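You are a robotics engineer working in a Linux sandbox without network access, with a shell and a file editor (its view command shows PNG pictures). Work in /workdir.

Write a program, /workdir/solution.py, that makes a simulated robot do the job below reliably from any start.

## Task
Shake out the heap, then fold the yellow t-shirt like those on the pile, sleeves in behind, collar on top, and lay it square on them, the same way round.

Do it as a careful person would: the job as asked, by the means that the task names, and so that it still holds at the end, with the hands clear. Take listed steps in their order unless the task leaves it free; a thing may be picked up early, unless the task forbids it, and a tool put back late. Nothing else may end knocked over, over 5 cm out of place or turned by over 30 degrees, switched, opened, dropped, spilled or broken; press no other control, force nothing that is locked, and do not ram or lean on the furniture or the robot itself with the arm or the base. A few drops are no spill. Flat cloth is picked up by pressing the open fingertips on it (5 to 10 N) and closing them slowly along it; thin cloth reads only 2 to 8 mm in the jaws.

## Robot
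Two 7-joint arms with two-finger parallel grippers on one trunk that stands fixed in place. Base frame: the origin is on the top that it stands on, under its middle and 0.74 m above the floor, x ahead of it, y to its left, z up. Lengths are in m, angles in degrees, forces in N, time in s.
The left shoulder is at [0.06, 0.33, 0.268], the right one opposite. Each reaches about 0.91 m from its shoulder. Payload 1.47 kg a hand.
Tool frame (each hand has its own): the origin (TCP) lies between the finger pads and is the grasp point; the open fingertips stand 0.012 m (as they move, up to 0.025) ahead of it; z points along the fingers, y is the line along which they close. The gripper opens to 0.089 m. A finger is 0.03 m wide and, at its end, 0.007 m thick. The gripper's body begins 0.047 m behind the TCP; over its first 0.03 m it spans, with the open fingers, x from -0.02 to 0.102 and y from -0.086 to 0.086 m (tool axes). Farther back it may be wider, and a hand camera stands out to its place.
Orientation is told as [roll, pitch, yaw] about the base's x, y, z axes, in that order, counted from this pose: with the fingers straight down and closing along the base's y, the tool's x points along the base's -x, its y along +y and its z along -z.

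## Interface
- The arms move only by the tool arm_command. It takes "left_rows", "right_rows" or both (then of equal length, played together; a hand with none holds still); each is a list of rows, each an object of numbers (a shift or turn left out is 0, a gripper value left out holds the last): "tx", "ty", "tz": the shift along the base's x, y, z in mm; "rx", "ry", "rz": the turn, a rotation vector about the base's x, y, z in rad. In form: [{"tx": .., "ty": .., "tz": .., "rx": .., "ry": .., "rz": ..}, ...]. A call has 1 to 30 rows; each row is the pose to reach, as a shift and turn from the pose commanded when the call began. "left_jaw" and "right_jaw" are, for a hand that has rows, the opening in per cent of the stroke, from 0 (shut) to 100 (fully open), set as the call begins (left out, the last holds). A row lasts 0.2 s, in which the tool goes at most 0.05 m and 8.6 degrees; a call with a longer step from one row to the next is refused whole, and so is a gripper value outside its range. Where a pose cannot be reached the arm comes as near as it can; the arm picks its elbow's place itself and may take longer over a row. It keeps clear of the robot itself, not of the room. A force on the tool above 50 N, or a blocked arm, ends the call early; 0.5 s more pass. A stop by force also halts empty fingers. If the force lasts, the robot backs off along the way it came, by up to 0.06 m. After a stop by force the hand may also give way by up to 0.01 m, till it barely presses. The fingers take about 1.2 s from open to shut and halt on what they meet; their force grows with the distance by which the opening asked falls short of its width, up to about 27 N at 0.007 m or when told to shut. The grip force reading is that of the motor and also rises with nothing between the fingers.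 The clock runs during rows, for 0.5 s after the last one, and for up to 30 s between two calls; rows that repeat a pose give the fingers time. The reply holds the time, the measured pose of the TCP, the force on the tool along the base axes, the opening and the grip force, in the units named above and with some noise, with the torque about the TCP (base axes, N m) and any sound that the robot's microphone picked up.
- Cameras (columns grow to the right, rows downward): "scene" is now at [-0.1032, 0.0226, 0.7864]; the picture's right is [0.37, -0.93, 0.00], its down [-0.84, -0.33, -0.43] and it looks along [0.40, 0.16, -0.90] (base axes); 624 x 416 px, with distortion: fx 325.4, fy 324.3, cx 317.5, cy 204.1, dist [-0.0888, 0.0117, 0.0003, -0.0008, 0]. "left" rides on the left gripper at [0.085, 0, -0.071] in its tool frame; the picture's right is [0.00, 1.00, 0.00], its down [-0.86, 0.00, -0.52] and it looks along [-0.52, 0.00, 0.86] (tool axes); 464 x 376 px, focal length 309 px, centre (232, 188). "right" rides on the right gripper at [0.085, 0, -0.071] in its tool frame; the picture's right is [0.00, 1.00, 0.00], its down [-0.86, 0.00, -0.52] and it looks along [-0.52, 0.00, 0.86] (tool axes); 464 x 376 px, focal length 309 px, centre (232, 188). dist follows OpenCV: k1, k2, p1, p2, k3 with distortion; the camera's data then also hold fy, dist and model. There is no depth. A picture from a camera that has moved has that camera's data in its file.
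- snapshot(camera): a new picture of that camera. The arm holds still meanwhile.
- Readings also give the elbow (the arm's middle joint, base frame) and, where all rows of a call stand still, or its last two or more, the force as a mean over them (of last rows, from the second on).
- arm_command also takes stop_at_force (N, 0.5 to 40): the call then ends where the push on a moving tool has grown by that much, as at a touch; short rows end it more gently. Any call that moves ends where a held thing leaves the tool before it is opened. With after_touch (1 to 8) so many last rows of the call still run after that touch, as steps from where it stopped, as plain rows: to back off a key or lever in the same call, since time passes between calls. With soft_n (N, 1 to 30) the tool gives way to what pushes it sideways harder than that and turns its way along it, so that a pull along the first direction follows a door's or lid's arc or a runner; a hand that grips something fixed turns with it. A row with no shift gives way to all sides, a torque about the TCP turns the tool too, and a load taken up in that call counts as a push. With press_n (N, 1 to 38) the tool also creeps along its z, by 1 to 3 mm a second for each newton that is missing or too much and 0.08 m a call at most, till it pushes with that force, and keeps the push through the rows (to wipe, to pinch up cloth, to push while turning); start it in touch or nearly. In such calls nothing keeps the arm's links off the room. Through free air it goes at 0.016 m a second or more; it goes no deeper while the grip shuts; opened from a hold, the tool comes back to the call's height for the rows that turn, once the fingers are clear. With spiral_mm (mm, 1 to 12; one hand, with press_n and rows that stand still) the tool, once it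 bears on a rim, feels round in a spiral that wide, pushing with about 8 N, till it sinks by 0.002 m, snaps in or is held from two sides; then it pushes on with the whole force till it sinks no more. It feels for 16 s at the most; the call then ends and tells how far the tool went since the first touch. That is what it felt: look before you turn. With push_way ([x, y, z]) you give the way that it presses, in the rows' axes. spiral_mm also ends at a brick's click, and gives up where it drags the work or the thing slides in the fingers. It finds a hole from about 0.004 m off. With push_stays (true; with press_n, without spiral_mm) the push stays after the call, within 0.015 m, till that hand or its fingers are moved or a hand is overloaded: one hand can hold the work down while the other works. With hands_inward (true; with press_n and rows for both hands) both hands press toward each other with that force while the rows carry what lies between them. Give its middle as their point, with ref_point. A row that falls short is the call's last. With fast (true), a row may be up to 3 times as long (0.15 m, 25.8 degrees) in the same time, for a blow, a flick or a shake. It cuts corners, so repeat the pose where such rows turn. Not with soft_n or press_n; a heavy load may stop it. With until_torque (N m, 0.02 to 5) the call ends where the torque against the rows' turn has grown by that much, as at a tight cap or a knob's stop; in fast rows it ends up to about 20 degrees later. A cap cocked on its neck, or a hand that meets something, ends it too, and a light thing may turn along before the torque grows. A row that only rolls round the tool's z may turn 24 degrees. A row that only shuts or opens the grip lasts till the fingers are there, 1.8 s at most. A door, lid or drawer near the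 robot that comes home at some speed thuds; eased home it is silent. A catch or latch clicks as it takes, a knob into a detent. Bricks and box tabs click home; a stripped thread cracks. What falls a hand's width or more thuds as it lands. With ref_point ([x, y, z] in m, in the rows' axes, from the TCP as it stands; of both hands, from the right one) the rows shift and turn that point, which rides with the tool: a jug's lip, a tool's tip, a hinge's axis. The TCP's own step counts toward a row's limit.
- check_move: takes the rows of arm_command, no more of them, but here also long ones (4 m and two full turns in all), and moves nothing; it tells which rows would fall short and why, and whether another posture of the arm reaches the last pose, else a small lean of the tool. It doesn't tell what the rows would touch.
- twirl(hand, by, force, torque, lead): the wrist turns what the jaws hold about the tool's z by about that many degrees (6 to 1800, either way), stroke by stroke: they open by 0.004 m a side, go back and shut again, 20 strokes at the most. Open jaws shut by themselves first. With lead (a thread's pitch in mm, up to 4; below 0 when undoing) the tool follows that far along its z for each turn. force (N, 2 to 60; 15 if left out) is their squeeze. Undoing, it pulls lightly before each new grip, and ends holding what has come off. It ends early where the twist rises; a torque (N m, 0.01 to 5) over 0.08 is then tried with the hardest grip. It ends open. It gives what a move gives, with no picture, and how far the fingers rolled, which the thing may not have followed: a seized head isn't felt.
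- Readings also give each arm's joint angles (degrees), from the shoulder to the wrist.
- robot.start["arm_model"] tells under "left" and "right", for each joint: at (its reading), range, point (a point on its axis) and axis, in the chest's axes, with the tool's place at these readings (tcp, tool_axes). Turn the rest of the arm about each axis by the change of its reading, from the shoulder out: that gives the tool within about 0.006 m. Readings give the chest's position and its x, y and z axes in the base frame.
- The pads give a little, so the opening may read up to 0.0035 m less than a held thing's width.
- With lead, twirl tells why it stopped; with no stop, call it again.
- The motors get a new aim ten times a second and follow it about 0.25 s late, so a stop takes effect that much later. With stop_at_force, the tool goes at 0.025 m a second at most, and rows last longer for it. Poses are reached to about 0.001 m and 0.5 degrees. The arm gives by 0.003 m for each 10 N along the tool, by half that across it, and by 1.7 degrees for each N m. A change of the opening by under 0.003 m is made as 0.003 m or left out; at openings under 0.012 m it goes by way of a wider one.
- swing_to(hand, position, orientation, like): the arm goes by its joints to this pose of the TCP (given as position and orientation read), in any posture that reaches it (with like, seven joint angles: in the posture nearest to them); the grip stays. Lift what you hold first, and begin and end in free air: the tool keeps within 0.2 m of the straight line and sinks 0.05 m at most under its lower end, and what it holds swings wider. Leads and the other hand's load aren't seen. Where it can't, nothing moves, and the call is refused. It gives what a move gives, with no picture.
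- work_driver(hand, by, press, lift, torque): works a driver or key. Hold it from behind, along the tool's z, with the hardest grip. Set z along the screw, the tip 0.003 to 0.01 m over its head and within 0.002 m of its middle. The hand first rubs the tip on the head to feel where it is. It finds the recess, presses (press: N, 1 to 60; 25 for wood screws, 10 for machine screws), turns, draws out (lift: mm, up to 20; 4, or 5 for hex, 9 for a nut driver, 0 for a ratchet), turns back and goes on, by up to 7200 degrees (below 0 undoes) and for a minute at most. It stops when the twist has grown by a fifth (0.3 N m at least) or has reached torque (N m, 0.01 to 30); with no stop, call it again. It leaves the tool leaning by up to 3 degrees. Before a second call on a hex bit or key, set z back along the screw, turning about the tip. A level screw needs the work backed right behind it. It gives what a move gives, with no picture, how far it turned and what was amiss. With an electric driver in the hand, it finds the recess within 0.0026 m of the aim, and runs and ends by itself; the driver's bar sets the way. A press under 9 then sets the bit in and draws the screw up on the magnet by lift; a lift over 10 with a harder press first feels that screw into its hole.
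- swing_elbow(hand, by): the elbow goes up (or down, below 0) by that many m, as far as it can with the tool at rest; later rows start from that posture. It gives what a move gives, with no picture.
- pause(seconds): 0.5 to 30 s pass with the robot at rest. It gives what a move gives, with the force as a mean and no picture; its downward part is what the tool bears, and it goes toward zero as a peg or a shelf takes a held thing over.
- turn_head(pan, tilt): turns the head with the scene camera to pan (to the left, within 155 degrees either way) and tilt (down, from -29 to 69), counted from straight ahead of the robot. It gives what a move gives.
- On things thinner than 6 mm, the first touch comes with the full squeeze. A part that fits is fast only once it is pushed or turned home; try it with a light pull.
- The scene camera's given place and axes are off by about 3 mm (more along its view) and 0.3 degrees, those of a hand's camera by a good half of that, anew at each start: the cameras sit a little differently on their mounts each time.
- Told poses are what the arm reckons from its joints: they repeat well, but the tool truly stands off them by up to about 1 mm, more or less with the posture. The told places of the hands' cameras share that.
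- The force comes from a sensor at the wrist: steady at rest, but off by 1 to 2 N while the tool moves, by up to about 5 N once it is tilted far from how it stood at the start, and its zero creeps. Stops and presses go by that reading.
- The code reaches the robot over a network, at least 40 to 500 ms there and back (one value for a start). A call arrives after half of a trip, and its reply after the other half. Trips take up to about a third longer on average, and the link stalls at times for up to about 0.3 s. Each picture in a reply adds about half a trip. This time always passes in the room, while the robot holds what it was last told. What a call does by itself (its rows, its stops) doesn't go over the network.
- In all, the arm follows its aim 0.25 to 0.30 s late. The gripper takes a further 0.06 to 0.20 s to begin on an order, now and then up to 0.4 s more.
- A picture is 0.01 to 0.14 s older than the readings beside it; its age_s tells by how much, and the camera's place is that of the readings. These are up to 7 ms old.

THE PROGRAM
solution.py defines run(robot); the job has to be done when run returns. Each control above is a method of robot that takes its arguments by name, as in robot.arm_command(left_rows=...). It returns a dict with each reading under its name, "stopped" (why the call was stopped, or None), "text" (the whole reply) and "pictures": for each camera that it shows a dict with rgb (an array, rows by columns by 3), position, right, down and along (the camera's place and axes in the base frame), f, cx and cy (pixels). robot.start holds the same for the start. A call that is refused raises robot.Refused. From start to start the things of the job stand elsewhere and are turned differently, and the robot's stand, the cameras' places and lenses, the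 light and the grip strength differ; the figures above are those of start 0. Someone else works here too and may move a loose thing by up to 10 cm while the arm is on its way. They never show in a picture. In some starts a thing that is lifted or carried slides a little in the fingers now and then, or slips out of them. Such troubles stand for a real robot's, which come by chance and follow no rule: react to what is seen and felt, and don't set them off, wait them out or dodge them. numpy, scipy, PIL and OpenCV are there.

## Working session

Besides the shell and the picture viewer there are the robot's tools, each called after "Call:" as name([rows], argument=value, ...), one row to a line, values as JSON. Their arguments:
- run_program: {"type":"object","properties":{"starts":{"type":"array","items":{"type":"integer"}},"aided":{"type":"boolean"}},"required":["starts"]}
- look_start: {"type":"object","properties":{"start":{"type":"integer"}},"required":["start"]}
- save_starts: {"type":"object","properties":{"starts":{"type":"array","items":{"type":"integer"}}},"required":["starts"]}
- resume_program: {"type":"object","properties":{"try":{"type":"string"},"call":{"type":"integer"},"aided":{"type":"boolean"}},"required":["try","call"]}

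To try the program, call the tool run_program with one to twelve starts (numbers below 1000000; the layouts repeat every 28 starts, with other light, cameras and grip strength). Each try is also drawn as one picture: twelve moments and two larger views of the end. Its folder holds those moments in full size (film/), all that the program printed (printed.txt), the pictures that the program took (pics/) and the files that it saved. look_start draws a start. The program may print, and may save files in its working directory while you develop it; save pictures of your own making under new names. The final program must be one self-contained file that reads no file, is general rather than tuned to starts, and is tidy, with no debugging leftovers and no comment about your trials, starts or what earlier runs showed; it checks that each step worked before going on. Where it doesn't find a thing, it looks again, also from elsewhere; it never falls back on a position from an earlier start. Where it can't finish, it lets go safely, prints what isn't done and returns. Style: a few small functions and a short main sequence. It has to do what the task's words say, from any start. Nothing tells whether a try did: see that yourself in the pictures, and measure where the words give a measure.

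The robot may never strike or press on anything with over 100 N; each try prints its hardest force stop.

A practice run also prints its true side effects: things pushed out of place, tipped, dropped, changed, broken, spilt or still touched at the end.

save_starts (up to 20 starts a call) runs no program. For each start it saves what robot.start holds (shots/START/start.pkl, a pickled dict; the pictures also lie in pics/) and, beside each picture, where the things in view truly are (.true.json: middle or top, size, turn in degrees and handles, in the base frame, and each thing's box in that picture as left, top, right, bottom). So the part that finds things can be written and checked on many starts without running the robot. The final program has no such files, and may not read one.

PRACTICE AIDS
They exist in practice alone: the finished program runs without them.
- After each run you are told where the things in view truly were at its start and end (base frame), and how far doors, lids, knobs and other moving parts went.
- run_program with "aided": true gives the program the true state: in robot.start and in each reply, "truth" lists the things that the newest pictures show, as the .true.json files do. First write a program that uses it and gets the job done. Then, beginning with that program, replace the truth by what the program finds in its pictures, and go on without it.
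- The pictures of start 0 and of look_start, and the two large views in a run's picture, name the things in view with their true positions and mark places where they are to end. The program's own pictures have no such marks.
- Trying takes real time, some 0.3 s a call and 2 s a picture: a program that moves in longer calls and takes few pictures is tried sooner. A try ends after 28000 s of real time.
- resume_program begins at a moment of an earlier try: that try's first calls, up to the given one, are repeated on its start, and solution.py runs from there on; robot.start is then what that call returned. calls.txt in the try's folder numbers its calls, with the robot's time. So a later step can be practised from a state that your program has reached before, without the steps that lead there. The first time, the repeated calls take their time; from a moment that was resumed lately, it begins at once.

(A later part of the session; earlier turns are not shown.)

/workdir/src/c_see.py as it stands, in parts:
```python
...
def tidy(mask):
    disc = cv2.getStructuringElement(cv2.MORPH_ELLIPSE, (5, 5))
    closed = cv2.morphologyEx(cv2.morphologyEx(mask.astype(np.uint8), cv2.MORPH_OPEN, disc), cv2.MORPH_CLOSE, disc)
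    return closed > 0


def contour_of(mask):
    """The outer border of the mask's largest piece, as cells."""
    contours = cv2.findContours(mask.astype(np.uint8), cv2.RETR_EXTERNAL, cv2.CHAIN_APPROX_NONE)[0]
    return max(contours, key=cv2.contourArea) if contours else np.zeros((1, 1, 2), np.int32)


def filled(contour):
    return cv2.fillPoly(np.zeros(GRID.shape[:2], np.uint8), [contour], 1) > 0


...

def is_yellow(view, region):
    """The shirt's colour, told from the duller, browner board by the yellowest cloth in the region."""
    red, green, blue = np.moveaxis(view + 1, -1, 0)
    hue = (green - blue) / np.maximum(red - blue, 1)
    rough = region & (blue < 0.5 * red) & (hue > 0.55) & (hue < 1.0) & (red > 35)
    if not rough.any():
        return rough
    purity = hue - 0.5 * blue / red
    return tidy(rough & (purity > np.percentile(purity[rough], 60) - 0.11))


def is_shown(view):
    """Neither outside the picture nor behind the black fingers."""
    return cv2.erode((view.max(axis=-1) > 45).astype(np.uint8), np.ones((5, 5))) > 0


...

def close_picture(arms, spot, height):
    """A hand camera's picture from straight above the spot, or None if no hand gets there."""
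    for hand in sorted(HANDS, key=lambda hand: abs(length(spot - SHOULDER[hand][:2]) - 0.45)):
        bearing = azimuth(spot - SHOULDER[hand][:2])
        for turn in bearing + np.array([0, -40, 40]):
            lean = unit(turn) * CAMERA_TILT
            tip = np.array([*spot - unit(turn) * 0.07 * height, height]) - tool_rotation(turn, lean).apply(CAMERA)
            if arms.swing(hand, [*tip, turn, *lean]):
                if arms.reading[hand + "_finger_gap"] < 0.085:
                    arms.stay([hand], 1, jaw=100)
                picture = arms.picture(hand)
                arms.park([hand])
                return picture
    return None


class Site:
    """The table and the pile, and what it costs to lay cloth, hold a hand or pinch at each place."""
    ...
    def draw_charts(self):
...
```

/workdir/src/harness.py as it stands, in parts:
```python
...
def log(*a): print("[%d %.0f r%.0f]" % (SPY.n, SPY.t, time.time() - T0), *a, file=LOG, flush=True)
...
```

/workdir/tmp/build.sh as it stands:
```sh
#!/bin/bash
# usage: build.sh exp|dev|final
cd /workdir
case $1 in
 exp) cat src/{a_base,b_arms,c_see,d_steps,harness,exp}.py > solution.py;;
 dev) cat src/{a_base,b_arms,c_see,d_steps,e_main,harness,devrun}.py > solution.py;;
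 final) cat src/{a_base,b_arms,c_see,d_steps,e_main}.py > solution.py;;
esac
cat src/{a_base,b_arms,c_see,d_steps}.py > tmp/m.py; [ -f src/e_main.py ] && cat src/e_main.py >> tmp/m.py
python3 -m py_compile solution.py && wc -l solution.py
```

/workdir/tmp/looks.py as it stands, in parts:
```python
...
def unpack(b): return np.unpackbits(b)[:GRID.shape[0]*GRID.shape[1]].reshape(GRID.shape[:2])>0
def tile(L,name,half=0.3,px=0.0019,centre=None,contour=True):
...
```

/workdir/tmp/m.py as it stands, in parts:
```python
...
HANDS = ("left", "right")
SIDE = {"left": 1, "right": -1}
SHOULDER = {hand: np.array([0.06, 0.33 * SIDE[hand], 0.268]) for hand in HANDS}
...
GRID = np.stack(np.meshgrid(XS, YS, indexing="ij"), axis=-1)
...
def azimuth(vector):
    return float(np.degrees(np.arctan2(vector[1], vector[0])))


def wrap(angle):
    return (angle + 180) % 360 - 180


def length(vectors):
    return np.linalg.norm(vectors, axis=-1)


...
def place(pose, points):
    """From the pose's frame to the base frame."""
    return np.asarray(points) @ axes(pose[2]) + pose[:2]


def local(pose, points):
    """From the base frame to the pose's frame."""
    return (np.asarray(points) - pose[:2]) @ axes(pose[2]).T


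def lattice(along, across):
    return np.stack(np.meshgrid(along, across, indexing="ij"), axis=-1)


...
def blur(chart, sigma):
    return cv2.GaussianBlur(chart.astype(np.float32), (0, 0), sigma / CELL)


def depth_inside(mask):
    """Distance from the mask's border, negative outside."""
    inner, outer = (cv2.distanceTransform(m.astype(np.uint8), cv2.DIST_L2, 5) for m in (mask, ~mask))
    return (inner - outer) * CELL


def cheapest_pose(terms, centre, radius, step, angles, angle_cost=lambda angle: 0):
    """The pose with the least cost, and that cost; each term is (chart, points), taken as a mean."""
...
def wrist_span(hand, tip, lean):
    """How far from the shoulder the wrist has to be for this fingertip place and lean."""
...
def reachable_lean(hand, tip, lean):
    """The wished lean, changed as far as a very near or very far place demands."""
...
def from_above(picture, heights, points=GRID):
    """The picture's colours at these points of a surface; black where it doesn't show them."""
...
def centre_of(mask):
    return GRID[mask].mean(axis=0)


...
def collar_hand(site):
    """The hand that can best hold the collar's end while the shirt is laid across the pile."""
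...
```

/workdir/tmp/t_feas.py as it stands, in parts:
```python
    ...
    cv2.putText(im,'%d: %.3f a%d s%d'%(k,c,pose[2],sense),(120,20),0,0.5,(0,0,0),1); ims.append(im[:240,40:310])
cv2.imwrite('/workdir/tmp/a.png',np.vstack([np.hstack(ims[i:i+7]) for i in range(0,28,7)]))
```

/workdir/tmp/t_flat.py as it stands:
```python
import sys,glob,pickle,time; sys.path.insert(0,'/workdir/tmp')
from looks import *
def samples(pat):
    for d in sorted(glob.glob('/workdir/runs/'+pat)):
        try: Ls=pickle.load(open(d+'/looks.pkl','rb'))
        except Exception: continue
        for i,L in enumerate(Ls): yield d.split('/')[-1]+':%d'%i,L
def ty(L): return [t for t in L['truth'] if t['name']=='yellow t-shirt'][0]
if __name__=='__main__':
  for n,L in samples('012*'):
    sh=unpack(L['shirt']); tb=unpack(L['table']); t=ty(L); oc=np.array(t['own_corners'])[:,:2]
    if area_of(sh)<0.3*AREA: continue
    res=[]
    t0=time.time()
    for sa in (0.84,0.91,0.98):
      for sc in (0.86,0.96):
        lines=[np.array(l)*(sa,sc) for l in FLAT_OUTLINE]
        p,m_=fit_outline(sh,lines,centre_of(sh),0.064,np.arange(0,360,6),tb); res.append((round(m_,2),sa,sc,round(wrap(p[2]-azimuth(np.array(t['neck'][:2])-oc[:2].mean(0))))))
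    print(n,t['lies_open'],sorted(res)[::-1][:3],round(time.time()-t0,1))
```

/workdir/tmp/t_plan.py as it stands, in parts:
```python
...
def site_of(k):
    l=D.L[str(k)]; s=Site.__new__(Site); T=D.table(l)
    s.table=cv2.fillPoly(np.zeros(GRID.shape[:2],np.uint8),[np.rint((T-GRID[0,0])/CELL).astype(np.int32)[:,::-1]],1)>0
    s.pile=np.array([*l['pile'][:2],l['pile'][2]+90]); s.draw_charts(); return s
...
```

```bash
cd /workdir; ls runs/013_start3/pics | head -40; cat runs/013_start3/pics/$(ls runs/013_start3/pics | grep json | grep -v true | head -3 | tail -1); python3 - <<'E'
import sys; sys.path.insert(0,'/workdir/tmp')
from t_flat import *
ims=[]
def patch(pic,pose,h):
    pts=place(pose,lattice(np.arange(0.03,-0.11,-0.0006),np.arange(0.09,-0.09,-0.0006)))
    v=from_above(pic,h,pts); g=np.log(v.sum(-1)+10); r=cv2.GaussianBlur(g,(0,0),7)-cv2.GaussianBlur(g,(0,0),2)
    im=np.ascontiguousarray(v.clip(0,255).astype(np.uint8)[...,::-1]); R=cv2.cvtColor(np.clip(128-r*1500,0,255).astype(np.uint8),cv2.COLOR_GRAY2BGR)
    for x in (im,R): cv2.circle(x,(150,50),3,(255,0,0),-1)
    return np.vstack([im,R])
for n,L in samples('013*'):
    i=int(n.split(':')[1]); t=ty(L)
    if i<2: continue
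    oc=np.array(t['own_corners'])[:,:2]; neck=np.array(t['neck'][:2]); c=centre_of(unpack(L['shirt']))
    im=patch(L['picture'],np.array([*neck,azimuth(neck-c)]),t['neck'][2]+0.005+(0.02 if i==4 else 0)); cv2.putText(im,n[4:],(3,12),0,0.45,(255,255,255),1); ims.append(im)
ims+=[ims[0]*0]*(-len(ims)%6)
cv2.imwrite('tmp/a.png',np.vstack([np.hstack(ims[i:i+6]) for i in range(0,len(ims),6)]))
E
```

```text
000_left.json
000_left.png
000_right.json
000_right.png
000_scene.json
000_scene.png
005_scene.json
005_scene.png
007_left.json
007_left.png
010_scene.json
010_scene.png
012_right.json
012_right.png
020_left.json
020_left.png
021_right.json
021_right.png
043_scene.json
043_scene.png
046_right.json
046_right.png
054_left.json
054_left.png
055_right.json
055_right.png
075_scene.json
075_scene.png
078_right.json
078_right.png
085_left.json
085_left.png
087_right.json
087_right.png
105_scene.json
105_scene.png
107_left.json
107_left.png
114_left.json
114_left.png
{"position": [-0.0892, -0.0056, 0.7963], "right": [-0.0799, -0.9968, 0.0], "down": [-0.827, 0.0663, -0.5582], "along": [0.5564, -0.0446, -0.8297], "f": 345.7, "cx": 317.5, "cy": 204.1, "fy": 344.5, "dist": [-0.0888, 0.0117, 0.0003, -0.0008, 0], "model": "radial", "age_s": 0.028}
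```

View /workdir/tmp/a.png

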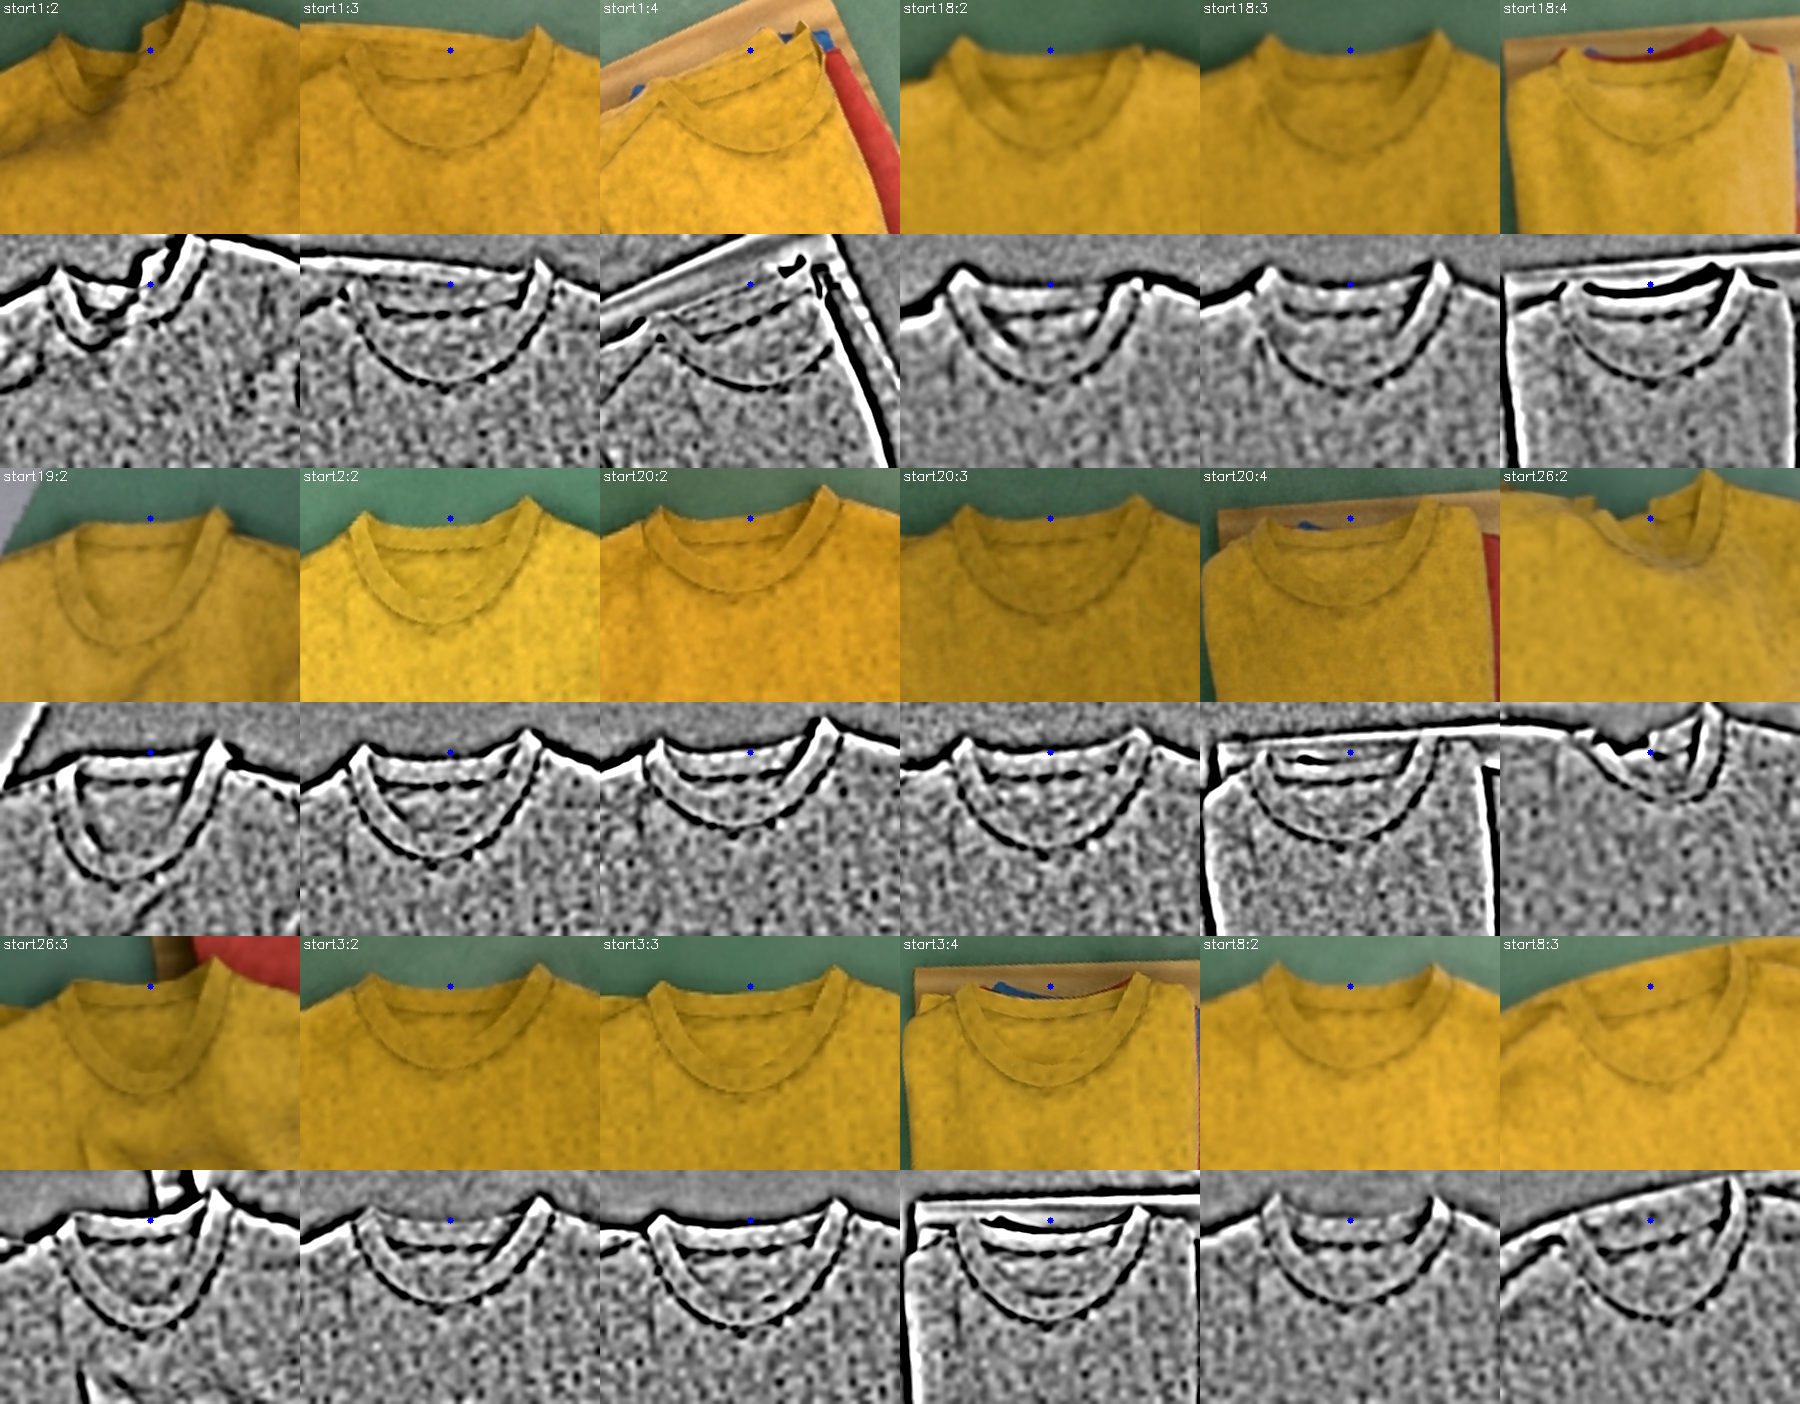

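```bash
cd /workdir; cp -r src src_v1; grep -B12 -A12 Traceback runs/013_start19/log.txt | cut -c1-260; python3 - <<'E'
import re
s=open('/workdir/src/c_see.py').read()
old=s[s.index('def is_yellow'):s.index('def is_shown')]
new='''def is_yellow(view, region):
    """The shirt's colour, told from the slightly redder board by the hue of most cloth in the region."""
    red, green, blue = (blur(channel, 0.002) + 1 for channel in np.moveaxis(view, -1, 0))
    hue = (green - blue) / np.maximum(red - blue, 1)
    rough = region & (blue < 0.62 * red) & (hue > 0.55) & (hue < 1.05) & (red > 30)
    return tidy(rough & (hue > np.percentile(hue[rough], 65) - 0.05)) if rough.any() else rough


'''
s=s.replace(old,new)
s=s.replace('def close_picture','''def find_collar(view, mask):
    """The dark seam round the front of the neck: its lowest point, pointing to the neck, or None."""
    brightness = np.log(view.sum(axis=-1) + 10)
    seams = np.clip((blur(brightness, 0.005) - blur(brightness, 0.0012)) / 0.03, -1, 1) * (depth_inside(mask) > 0.005)
    turns = np.radians(np.linspace(-70, 70, 29))
    fits = []
    for depth, width in ((0.063, 0.057), (0.052, 0.06), (0.07, 0.05)):
        seam = np.c_[depth * (1 - np.cos(turns)), width * np.sin(turns)]
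        pose, _ = cheapest_pose([(-blur(seams, 0.002), seam)], centre_of(mask), 0.2, 0.004, np.arange(0, 360, 10))
        fits.append(cheapest_pose([(-seams, seam)], pose[:2], 0.012, 0.001, pose[2] + np.arange(-10, 11, 2.5)))
    pose, cost = min(fits, key=lambda fit: fit[1])
    return pose, -cost


def close_picture''')
open('/workdir/src/c_see.py','w').write(s)
E
bash tmp/build.sh exp; cat > tmp/t_collar.py <<'E'
import sys; sys.path.insert(0,'/workdir/tmp')
from t_flat import *
def site_from(L):
    s=Site.__new__(Site); s.table=unpack(L['table']); s.pile=L['pile']; s.draw_charts(); return s
def remask(L,s):
    view=from_above(L['picture'],s.drape+0.005)
    return view,filled(contour_of(np.where(is_shown(view),is_yellow(view,s.from_edge>-0.02),unpack(L['shirt']))))
if __name__=='__main__':
  ims=[]
  for n,L in samples(sys.argv[1]):
    s=site_from(L); view,mask=remask(L,s); t0=time.time(); p,c=find_collar(view,mask); t=ty(L)
    print(n,'%.2f'%c,np.round(local(p,t['neck'][:2]),3),'%.1fs'%(time.time()-t0))
    L['shirt']=np.packbits(mask); L['pinches']={'left':np.array([*place(p,(0.02,0)),p[2]])}
    ims.append(tile(L,n[9:]+' c%.2f'%c,half=0.28,px=0.0024))
  ims+=[ims[0]*0]*(-len(ims)%8)
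  cv2.imwrite('/workdir/tmp/a.png',np.vstack([np.hstack(ims[i:i+8]) for i in range(0,len(ims),8)]))
E
python3 tmp/t_collar.py '013*'
```

```text
[61 139 r945] LOOK 2 area 0.71 {'top_z': 0.068, 'own_corners': [[0.506, 0.136, 0.014], [0.303, 0.253, 0.03], [0.185, 0.007, 0.003], [0.49, -0.065, -0.082]], 'neck': [0.28, -0.144, 0.003], 'lies_open': 0.76}
[61 139 r946] fit_outline -> [[0.33, 0.037, 239.5], 0.568]
[61 139 r946] fit_outline -> [[0.331, 0.048, 232.5], 0.579]
[61 139 r946] fit_outline -> [[0.343, 0.059, 239.5], 0.445]
[61 139 r946] find_flat -> [0.331, 0.048, 232.5]
[61 139 r946] middle_pinches -> [[0.457, -0.051, 232.5], [0.233, 0.128, 232.5]]
[61 139 r946] collar_hand -> left
[61 139 r946] plan_lay -> [[0.42, -0.04, -50.0], 1]
[61 139 r946] TAKE {'left': [0.233, 0.128, 232.5], 'right': [0.457, -0.051, 232.5]} [40.0, [[0.42, -0.04], [0.288, 0.118]]]
[66 145 r957] has_moved -> False
[67 145 r958] has_moved -> False
[70 159 r1071] press_and_close l [0.245, 0.118, 0.01, -37.307, 0.89, -1.307] gap=0.0000 gf=19 F=[-1.5, 1.1, 7.1] q=[-13, -27, 74, 165, 53, 33, -25] | r [0.46, -0.05, 0.003, 142.5, 0.384, 0.336] gap=0.0040 gf=8 F=[-1.3, -0.7, 8.6] q=[33, 22, 2, 125, -1, 32, -10
[71 161 r1089] Traceback (most recent call last):
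  File "solution.py", line 799, in run
    try: main(SPY)
         ~~~~^^^^^
  File "solution.py", line 789, in main
    laid = fold_in_half(arms, site, shirt, flat)
  File "solution.py", line 666, in fold_in_half
    take(arms, site, shirt, pinches, pose[2] + 90, [pose[:2], place(pose, (-sense * hang, 0))])
    ~~~~^^^^^^^^^^^^^^^^^^^^^^^^^^^^^^^^^^^^^^^^^^^^^^^^^^^^^^^^^^^^^^^^^^^^^^^^^^^^^^^^^^^^^^^
  File "solution.py", line 763, in take
    return _take(arms, site, shirt, pinches, *a, **k)
  File "solution.py", line 507, in take
    arms.shift(spots, [0, 0, 0.04], jaw=opening)
799 solution.py
013_start0:0 0.59 [-0.113  0.054] 0.8s
013_start0:1 0.66 [0.086 0.071] 0.8s
013_start1:0 0.62 [-0.056 -0.129] 0.8s
013_start1:1 0.88 [ 0.043 -0.112] 0.8s
013_start1:2 0.74 [ 0.023 -0.066] 0.8s
013_start1:3 0.93 [ 0.062 -0.003] 0.8s
013_start1:4 0.80 [0.059 0.001] 0.8s
013_start13:0 0.63 [-0.112  0.058] 0.8s
013_start13:1 0.78 [ 0.118 -0.08 ] 0.8s
013_start17:0 0.54 [-0.09  -0.119] 0.8s
013_start17:1 0.70 [-0.029 -0.109] 0.7s
013_start18:0 0.62 [-0.093 -0.106] 0.8s
013_start18:1 0.61 [-0.037 -0.154] 0.8s
013_start18:2 0.91 [ 0.058 -0.004] 0.8s
013_start18:3 0.85 [ 0.061 -0.001] 0.9s
013_start18:4 0.83 [0.054 0.001] 0.8s
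013_start19:0 0.60 [-0.118  0.055] 0.8s
013_start19:1 0.77 [-0.128  0.057] 0.8s
013_start19:2 0.75 [ 0.132 -0.062] 0.8s
013_start2:0 0.59 [-0.105  0.073] 0.8s
013_start2:1 0.67 [ 0.05  -0.033] 0.8s
013_start2:2 0.88 [ 0.063 -0.008] 0.8s
013_start20:0 0.58 [-0.068 -0.127] 0.8s
013_start20:1 0.94 [ 0.065 -0.001] 0.8s
013_start20:2 0.92 [ 0.048 -0.012] 0.8s
013_start20:3 0.98 [ 0.058 -0.002] 0.8s
013_start20:4 0.92 [ 0.047 -0.004] 0.8s
013_start24:0 0.59 [ 0.081 -0.082] 0.8s
013_start24:1 0.94 [0.067 0.002] 0.8s
013_start26:0 0.53 [-0.095 -0.111] 0.8s
013_start26:1 0.53 [-0.13   0.151] 0.9s
013_start26:2 0.76 [-0.109  0.091] 0.8s
013_start26:3 0.98 [ 0.066 -0.008] 0.8s
013_start3:0 0.59 [-0.058 -0.139] 0.8s
013_start3:1 0.97 [0.066 0.004] 0.8s
013_start3:2 0.96 [ 0.051 -0.002] 0.8s
013_start3:3 0.97 [ 0.065 -0.006] 0.8s
013_start3:4 0.98 [ 0.058 -0.004] 0.8s
013_start8:0 0.54 [-0.097 -0.114] 0.8s
013_start8:1 0.91 [0.059 0.   ] 0.8s
013_start8:2 0.92 [0.05  0.001] 0.8s
013_start8:3 0.77 [0.06  0.005] 0.7s
```

View /workdir/tmp/a.png

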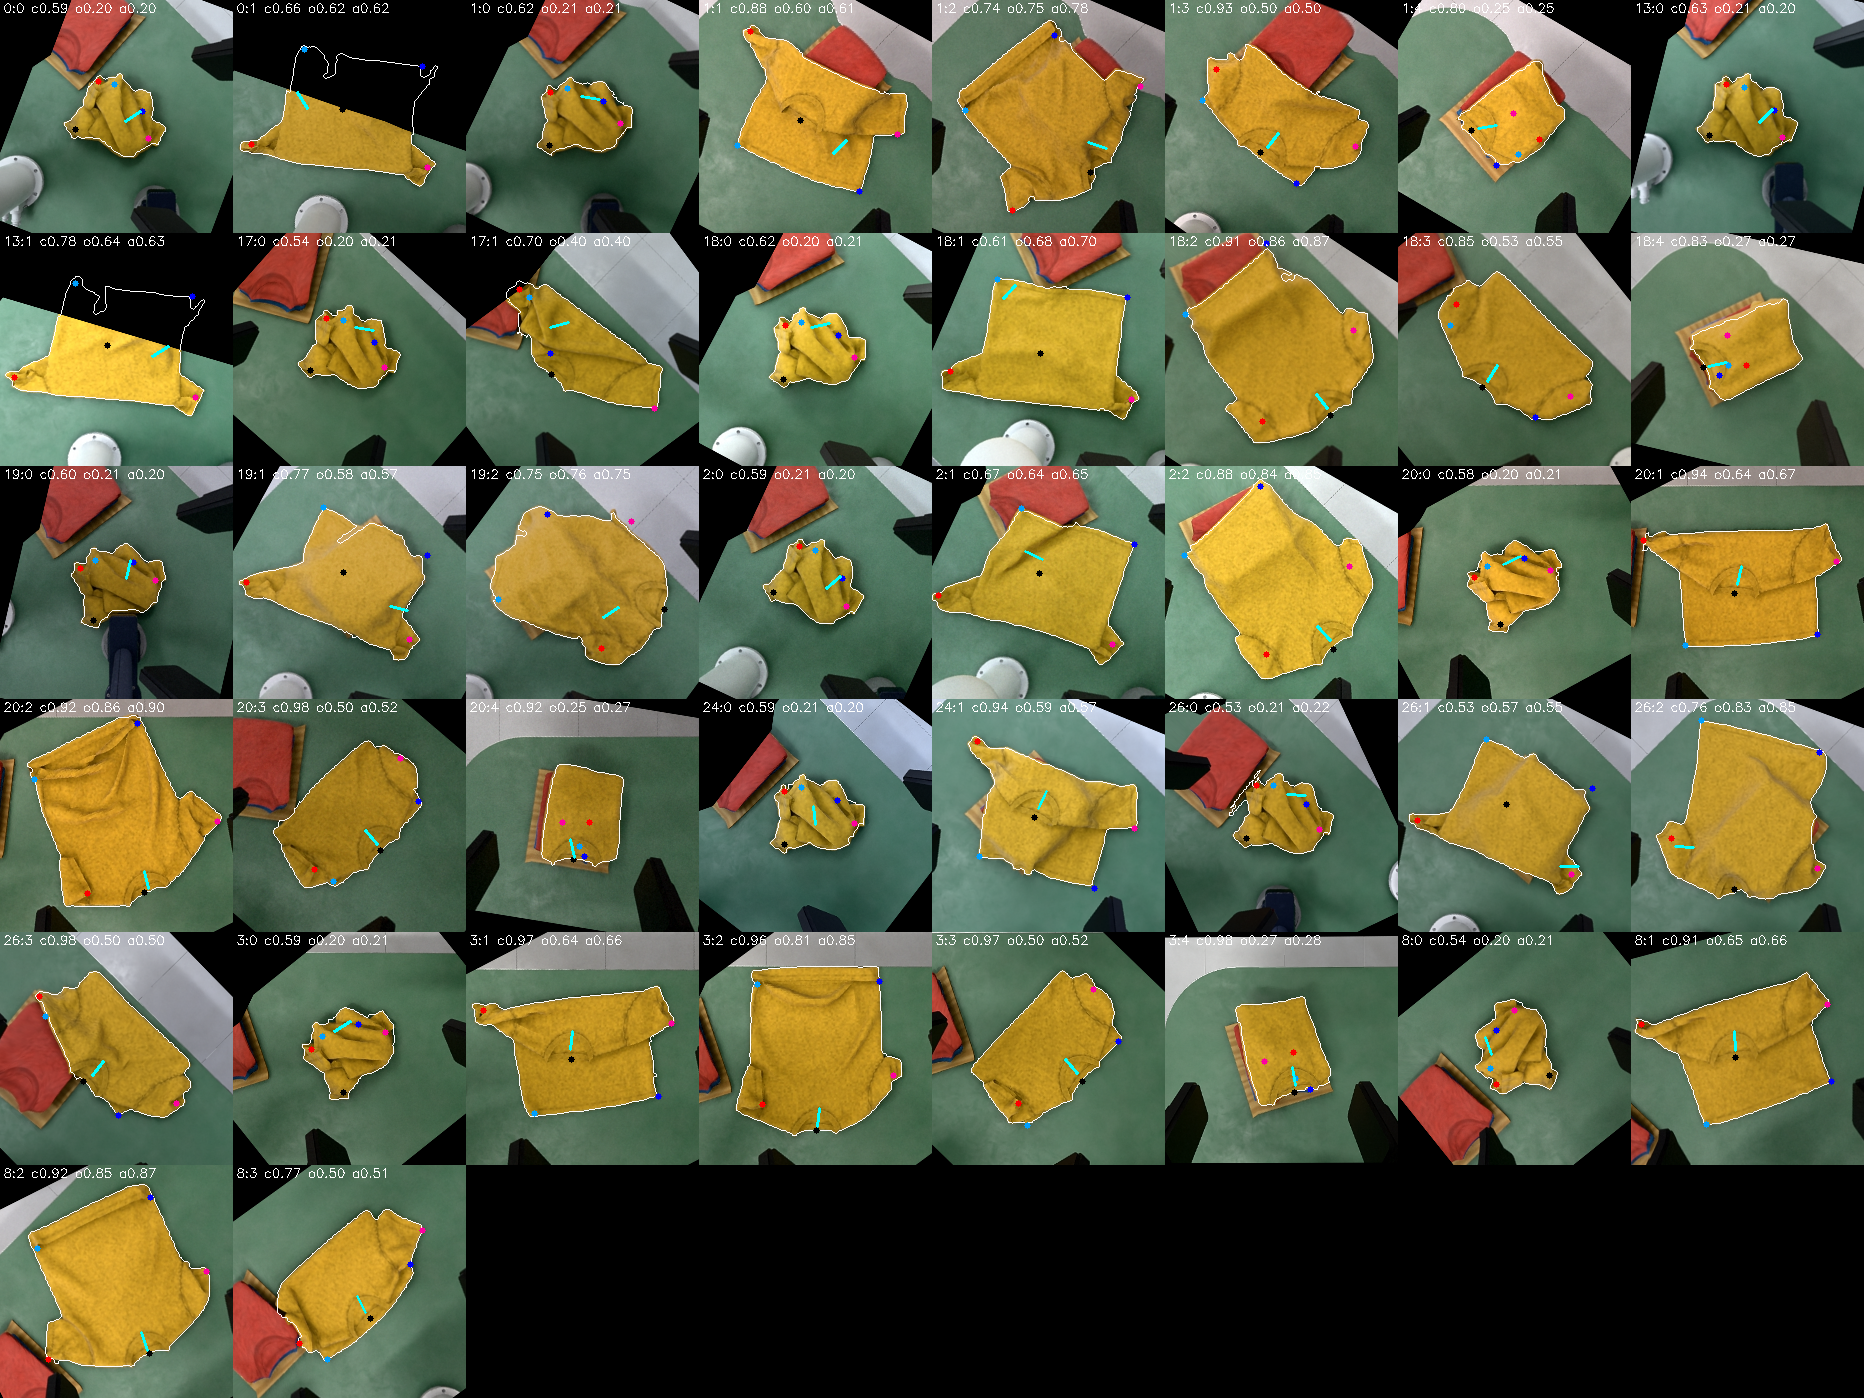

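```bash
cd /workdir; python3 - <<'E'
import sys; sys.path.insert(0,'/workdir/tmp')
from t_collar import *
from t_plan import site_of
for n,L in samples('013*'):
    if not n.endswith(':4'): continue
    s=site_from(L); red=[t for t in L['truth'] if t['name'].startswith('folded red')][0]; P=np.array([*red['centre'][:2],red['yaw']+90])
    print(n,'seen pile',np.round(L['pile'],3),'true',P,'seen in true frame',np.round(local(P,L['pile'][:2]),3),'yellow mid',np.round(local(P,ty(L)['centre'][:2]),3),'neck',np.round(local(P,ty(L)['neck'][:2]),3), {k:v for k,v in ty(L).items() if k in('size','yaw','top_z')}, red.get('size'))
    for z in (0.07,0.085):
        view=from_above(L['picture'],z); mask=filled(contour_of(is_yellow(view,s.from_pile<0.1)))
        p=local(P,GRID[mask]); out=[]
        for lo,hi in ((-0.09,-0.06),(-0.015,0.015),(0.05,0.08)):
            b=p[(p[:,0]>lo)&(p[:,0]<hi),1]; out.append('%.3f..%.3f'%(b.min(),b.max()))
        for lo,hi in ((-0.07,-0.04),(-0.015,0.015),(0.04,0.07)):
            b=p[(p[:,1]>lo)&(p[:,1]<hi),0]; out.append('|%.3f..%.3f'%(b.min(),b.max()))
        print('  z',z,*out)
for k in range(28):
    s=site_of(k); first=collar_hand(s); o=[]
    for h in HANDS:
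        tip=np.array([*place(s.pile,(0.08 if h==first else -0.095,-0.106)),0.22]); lean=reachable_lean(h,tip,np.zeros(2))
        o.append('%s d%.2f lean%3.0f span%.3f'%(h[0],length(tip[:2]-SHOULDER[h][:2]),length(lean),wrist_span(h,tip,lean)))
    print(k,first,'line %.0f'%(90+wrap(s.pile[2]+90*SIDE[first]-180)),*o)
E
```

```text
013_start1:4 seen pile [5.000e-01 9.500e-02 1.345e+02] true [5.24e-01 8.60e-02 1.36e+02] seen in true frame [0.024 0.011] yellow mid [0.004 0.028] neck [ 0.104 -0.027] {'top_z': 0.11} [0.189, 0.229, 0.021]
  z 0.07 -0.044..0.111 -0.055..0.114 -0.064..0.111 |-0.071..0.114 |-0.109..0.113 |-0.087..0.117
  z 0.085 -0.040..0.107 -0.053..0.112 -0.061..0.107 |-0.057..0.111 |-0.103..0.111 |-0.081..0.112
013_start18:4 seen pile [  0.577   0.23  117.5  ] true [  0.569   0.238 119.   ] seen in true frame [-0.011 -0.003] yellow mid [-0.029  0.003] neck [ 0.088 -0.005] {'top_z': 0.096} [0.189, 0.229, 0.021]
  z 0.07 -0.066..0.095 -0.075..0.091 -0.083..0.089 |-0.148..0.088 |-0.140..0.081 |-0.126..0.093
  z 0.085 -0.064..0.092 -0.071..0.087 -0.078..0.086 |-0.142..0.082 |-0.136..0.076 |-0.121..0.089
013_start20:4 seen pile [  0.527   0.257 175.   ] true [  0.524   0.258 174.   ] seen in true frame [-0.003  0.001] yellow mid [-0.011  0.013] neck [0.098 0.008] {'top_z': 0.101} [0.189, 0.229, 0.021]
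  z 0.07 -0.062..0.101 -0.067..0.102 -0.067..0.104 |-0.120..0.107 |-0.121..0.094 |-0.113..0.103
  z 0.085 -0.059..0.097 -0.064..0.098 -0.065..0.100 |-0.116..0.103 |-0.116..0.090 |-0.109..0.099
013_start3:4 seen pile [  0.463   0.333 200.   ] true [  0.459   0.33  199.   ] seen in true frame [-0.004 -0.002] yellow mid [-0.016  0.008] neck [0.094 0.005] {'top_z': 0.094} [0.189, 0.229, 0.021]
  z 0.07 -0.070..0.095 -0.079..0.096 -0.081..0.098 |-0.134..0.100 |-0.128..0.090 |-0.118..0.100
  z 0.085 -0.065..0.091 -0.076..0.092 -0.078..0.094 |-0.129..0.096 |-0.124..0.086 |-0.114..0.095
0 left line 139 l d0.40 lean  0 span0.394 r d0.75 lean 20 span0.613
1 left line 134 l d0.47 lean  0 span0.449 r d0.72 lean 14 span0.614
2 left line 119 l d0.50 lean  0 span0.481 r d0.80 lean 31 span0.613
3 right line 19 l d0.47 lean  0 span0.455 r d0.79 lean 28 span0.614
4 left line 115 l d0.48 lean  0 span0.465 r d0.73 lean 15 span0.613
5 right line 27 l d0.48 lean  0 span0.461 r d0.78 lean 26 span0.613
6 left line 126 l d0.55 lean  0 span0.522 r d0.83 lean 38 span0.613
7 left line 145 l d0.47 lean  0 span0.457 r d0.77 lean 25 span0.614
8 right line 47 l d0.18 lean 15 span0.292 r d0.49 lean  0 span0.470
9 left line 164 l d0.41 lean  0 span0.405 r d0.87 lean 51 span0.613
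10 left line 144 l d0.43 lean  0 span0.417 r d0.84 lean 41 span0.613
11 left line 133 l d0.49 lean  0 span0.472 r d0.79 lean 29 span0.613
12 left line 133 l d0.49 lean  0 span0.468 r d0.77 lean 24 span0.612
13 left line 136 l d0.43 lean  0 span0.421 r d0.77 lean 23 span0.615
14 left line 136 l d0.55 lean  0 span0.527 r d0.85 lean 44 span0.614
15 left line 143 l d0.51 lean  0 span0.485 r d0.85 lean 46 span0.613
16 right line 3 l d0.59 lean  0 span0.562 r d0.97 lean 85 span0.696
17 right line -14 l d0.68 lean  5 span0.615 r d0.83 lean 37 span0.614
18 left line 117 l d0.57 lean  0 span0.543 r d0.84 lean 40 span0.615
19 left line 127 l d0.34 lean  0 span0.348 r d0.64 lean  0 span0.603
20 right line -6 l d0.57 lean  0 span0.542 r d0.81 lean 32 span0.613
21 left line 123 l d0.55 lean  0 span0.521 r d0.80 lean 31 span0.614
22 left line 113 l d0.48 lean  0 span0.462 r d0.67 lean  4 span0.615
23 right line -9 l d0.57 lean  0 span0.540 r d0.82 lean 37 span0.613
24 left line 135 l d0.41 lean  0 span0.403 r d0.77 lean 24 span0.614
25 left line 161 l d0.34 lean  0 span0.347 r d0.76 lean 22 span0.613
26 left line 141 l d0.30 lean  0 span0.319 r d0.66 lean  3 span0.611
27 left line 156 l d0.38 lean  0 span0.378 r d0.84 lean 42 span0.615
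```

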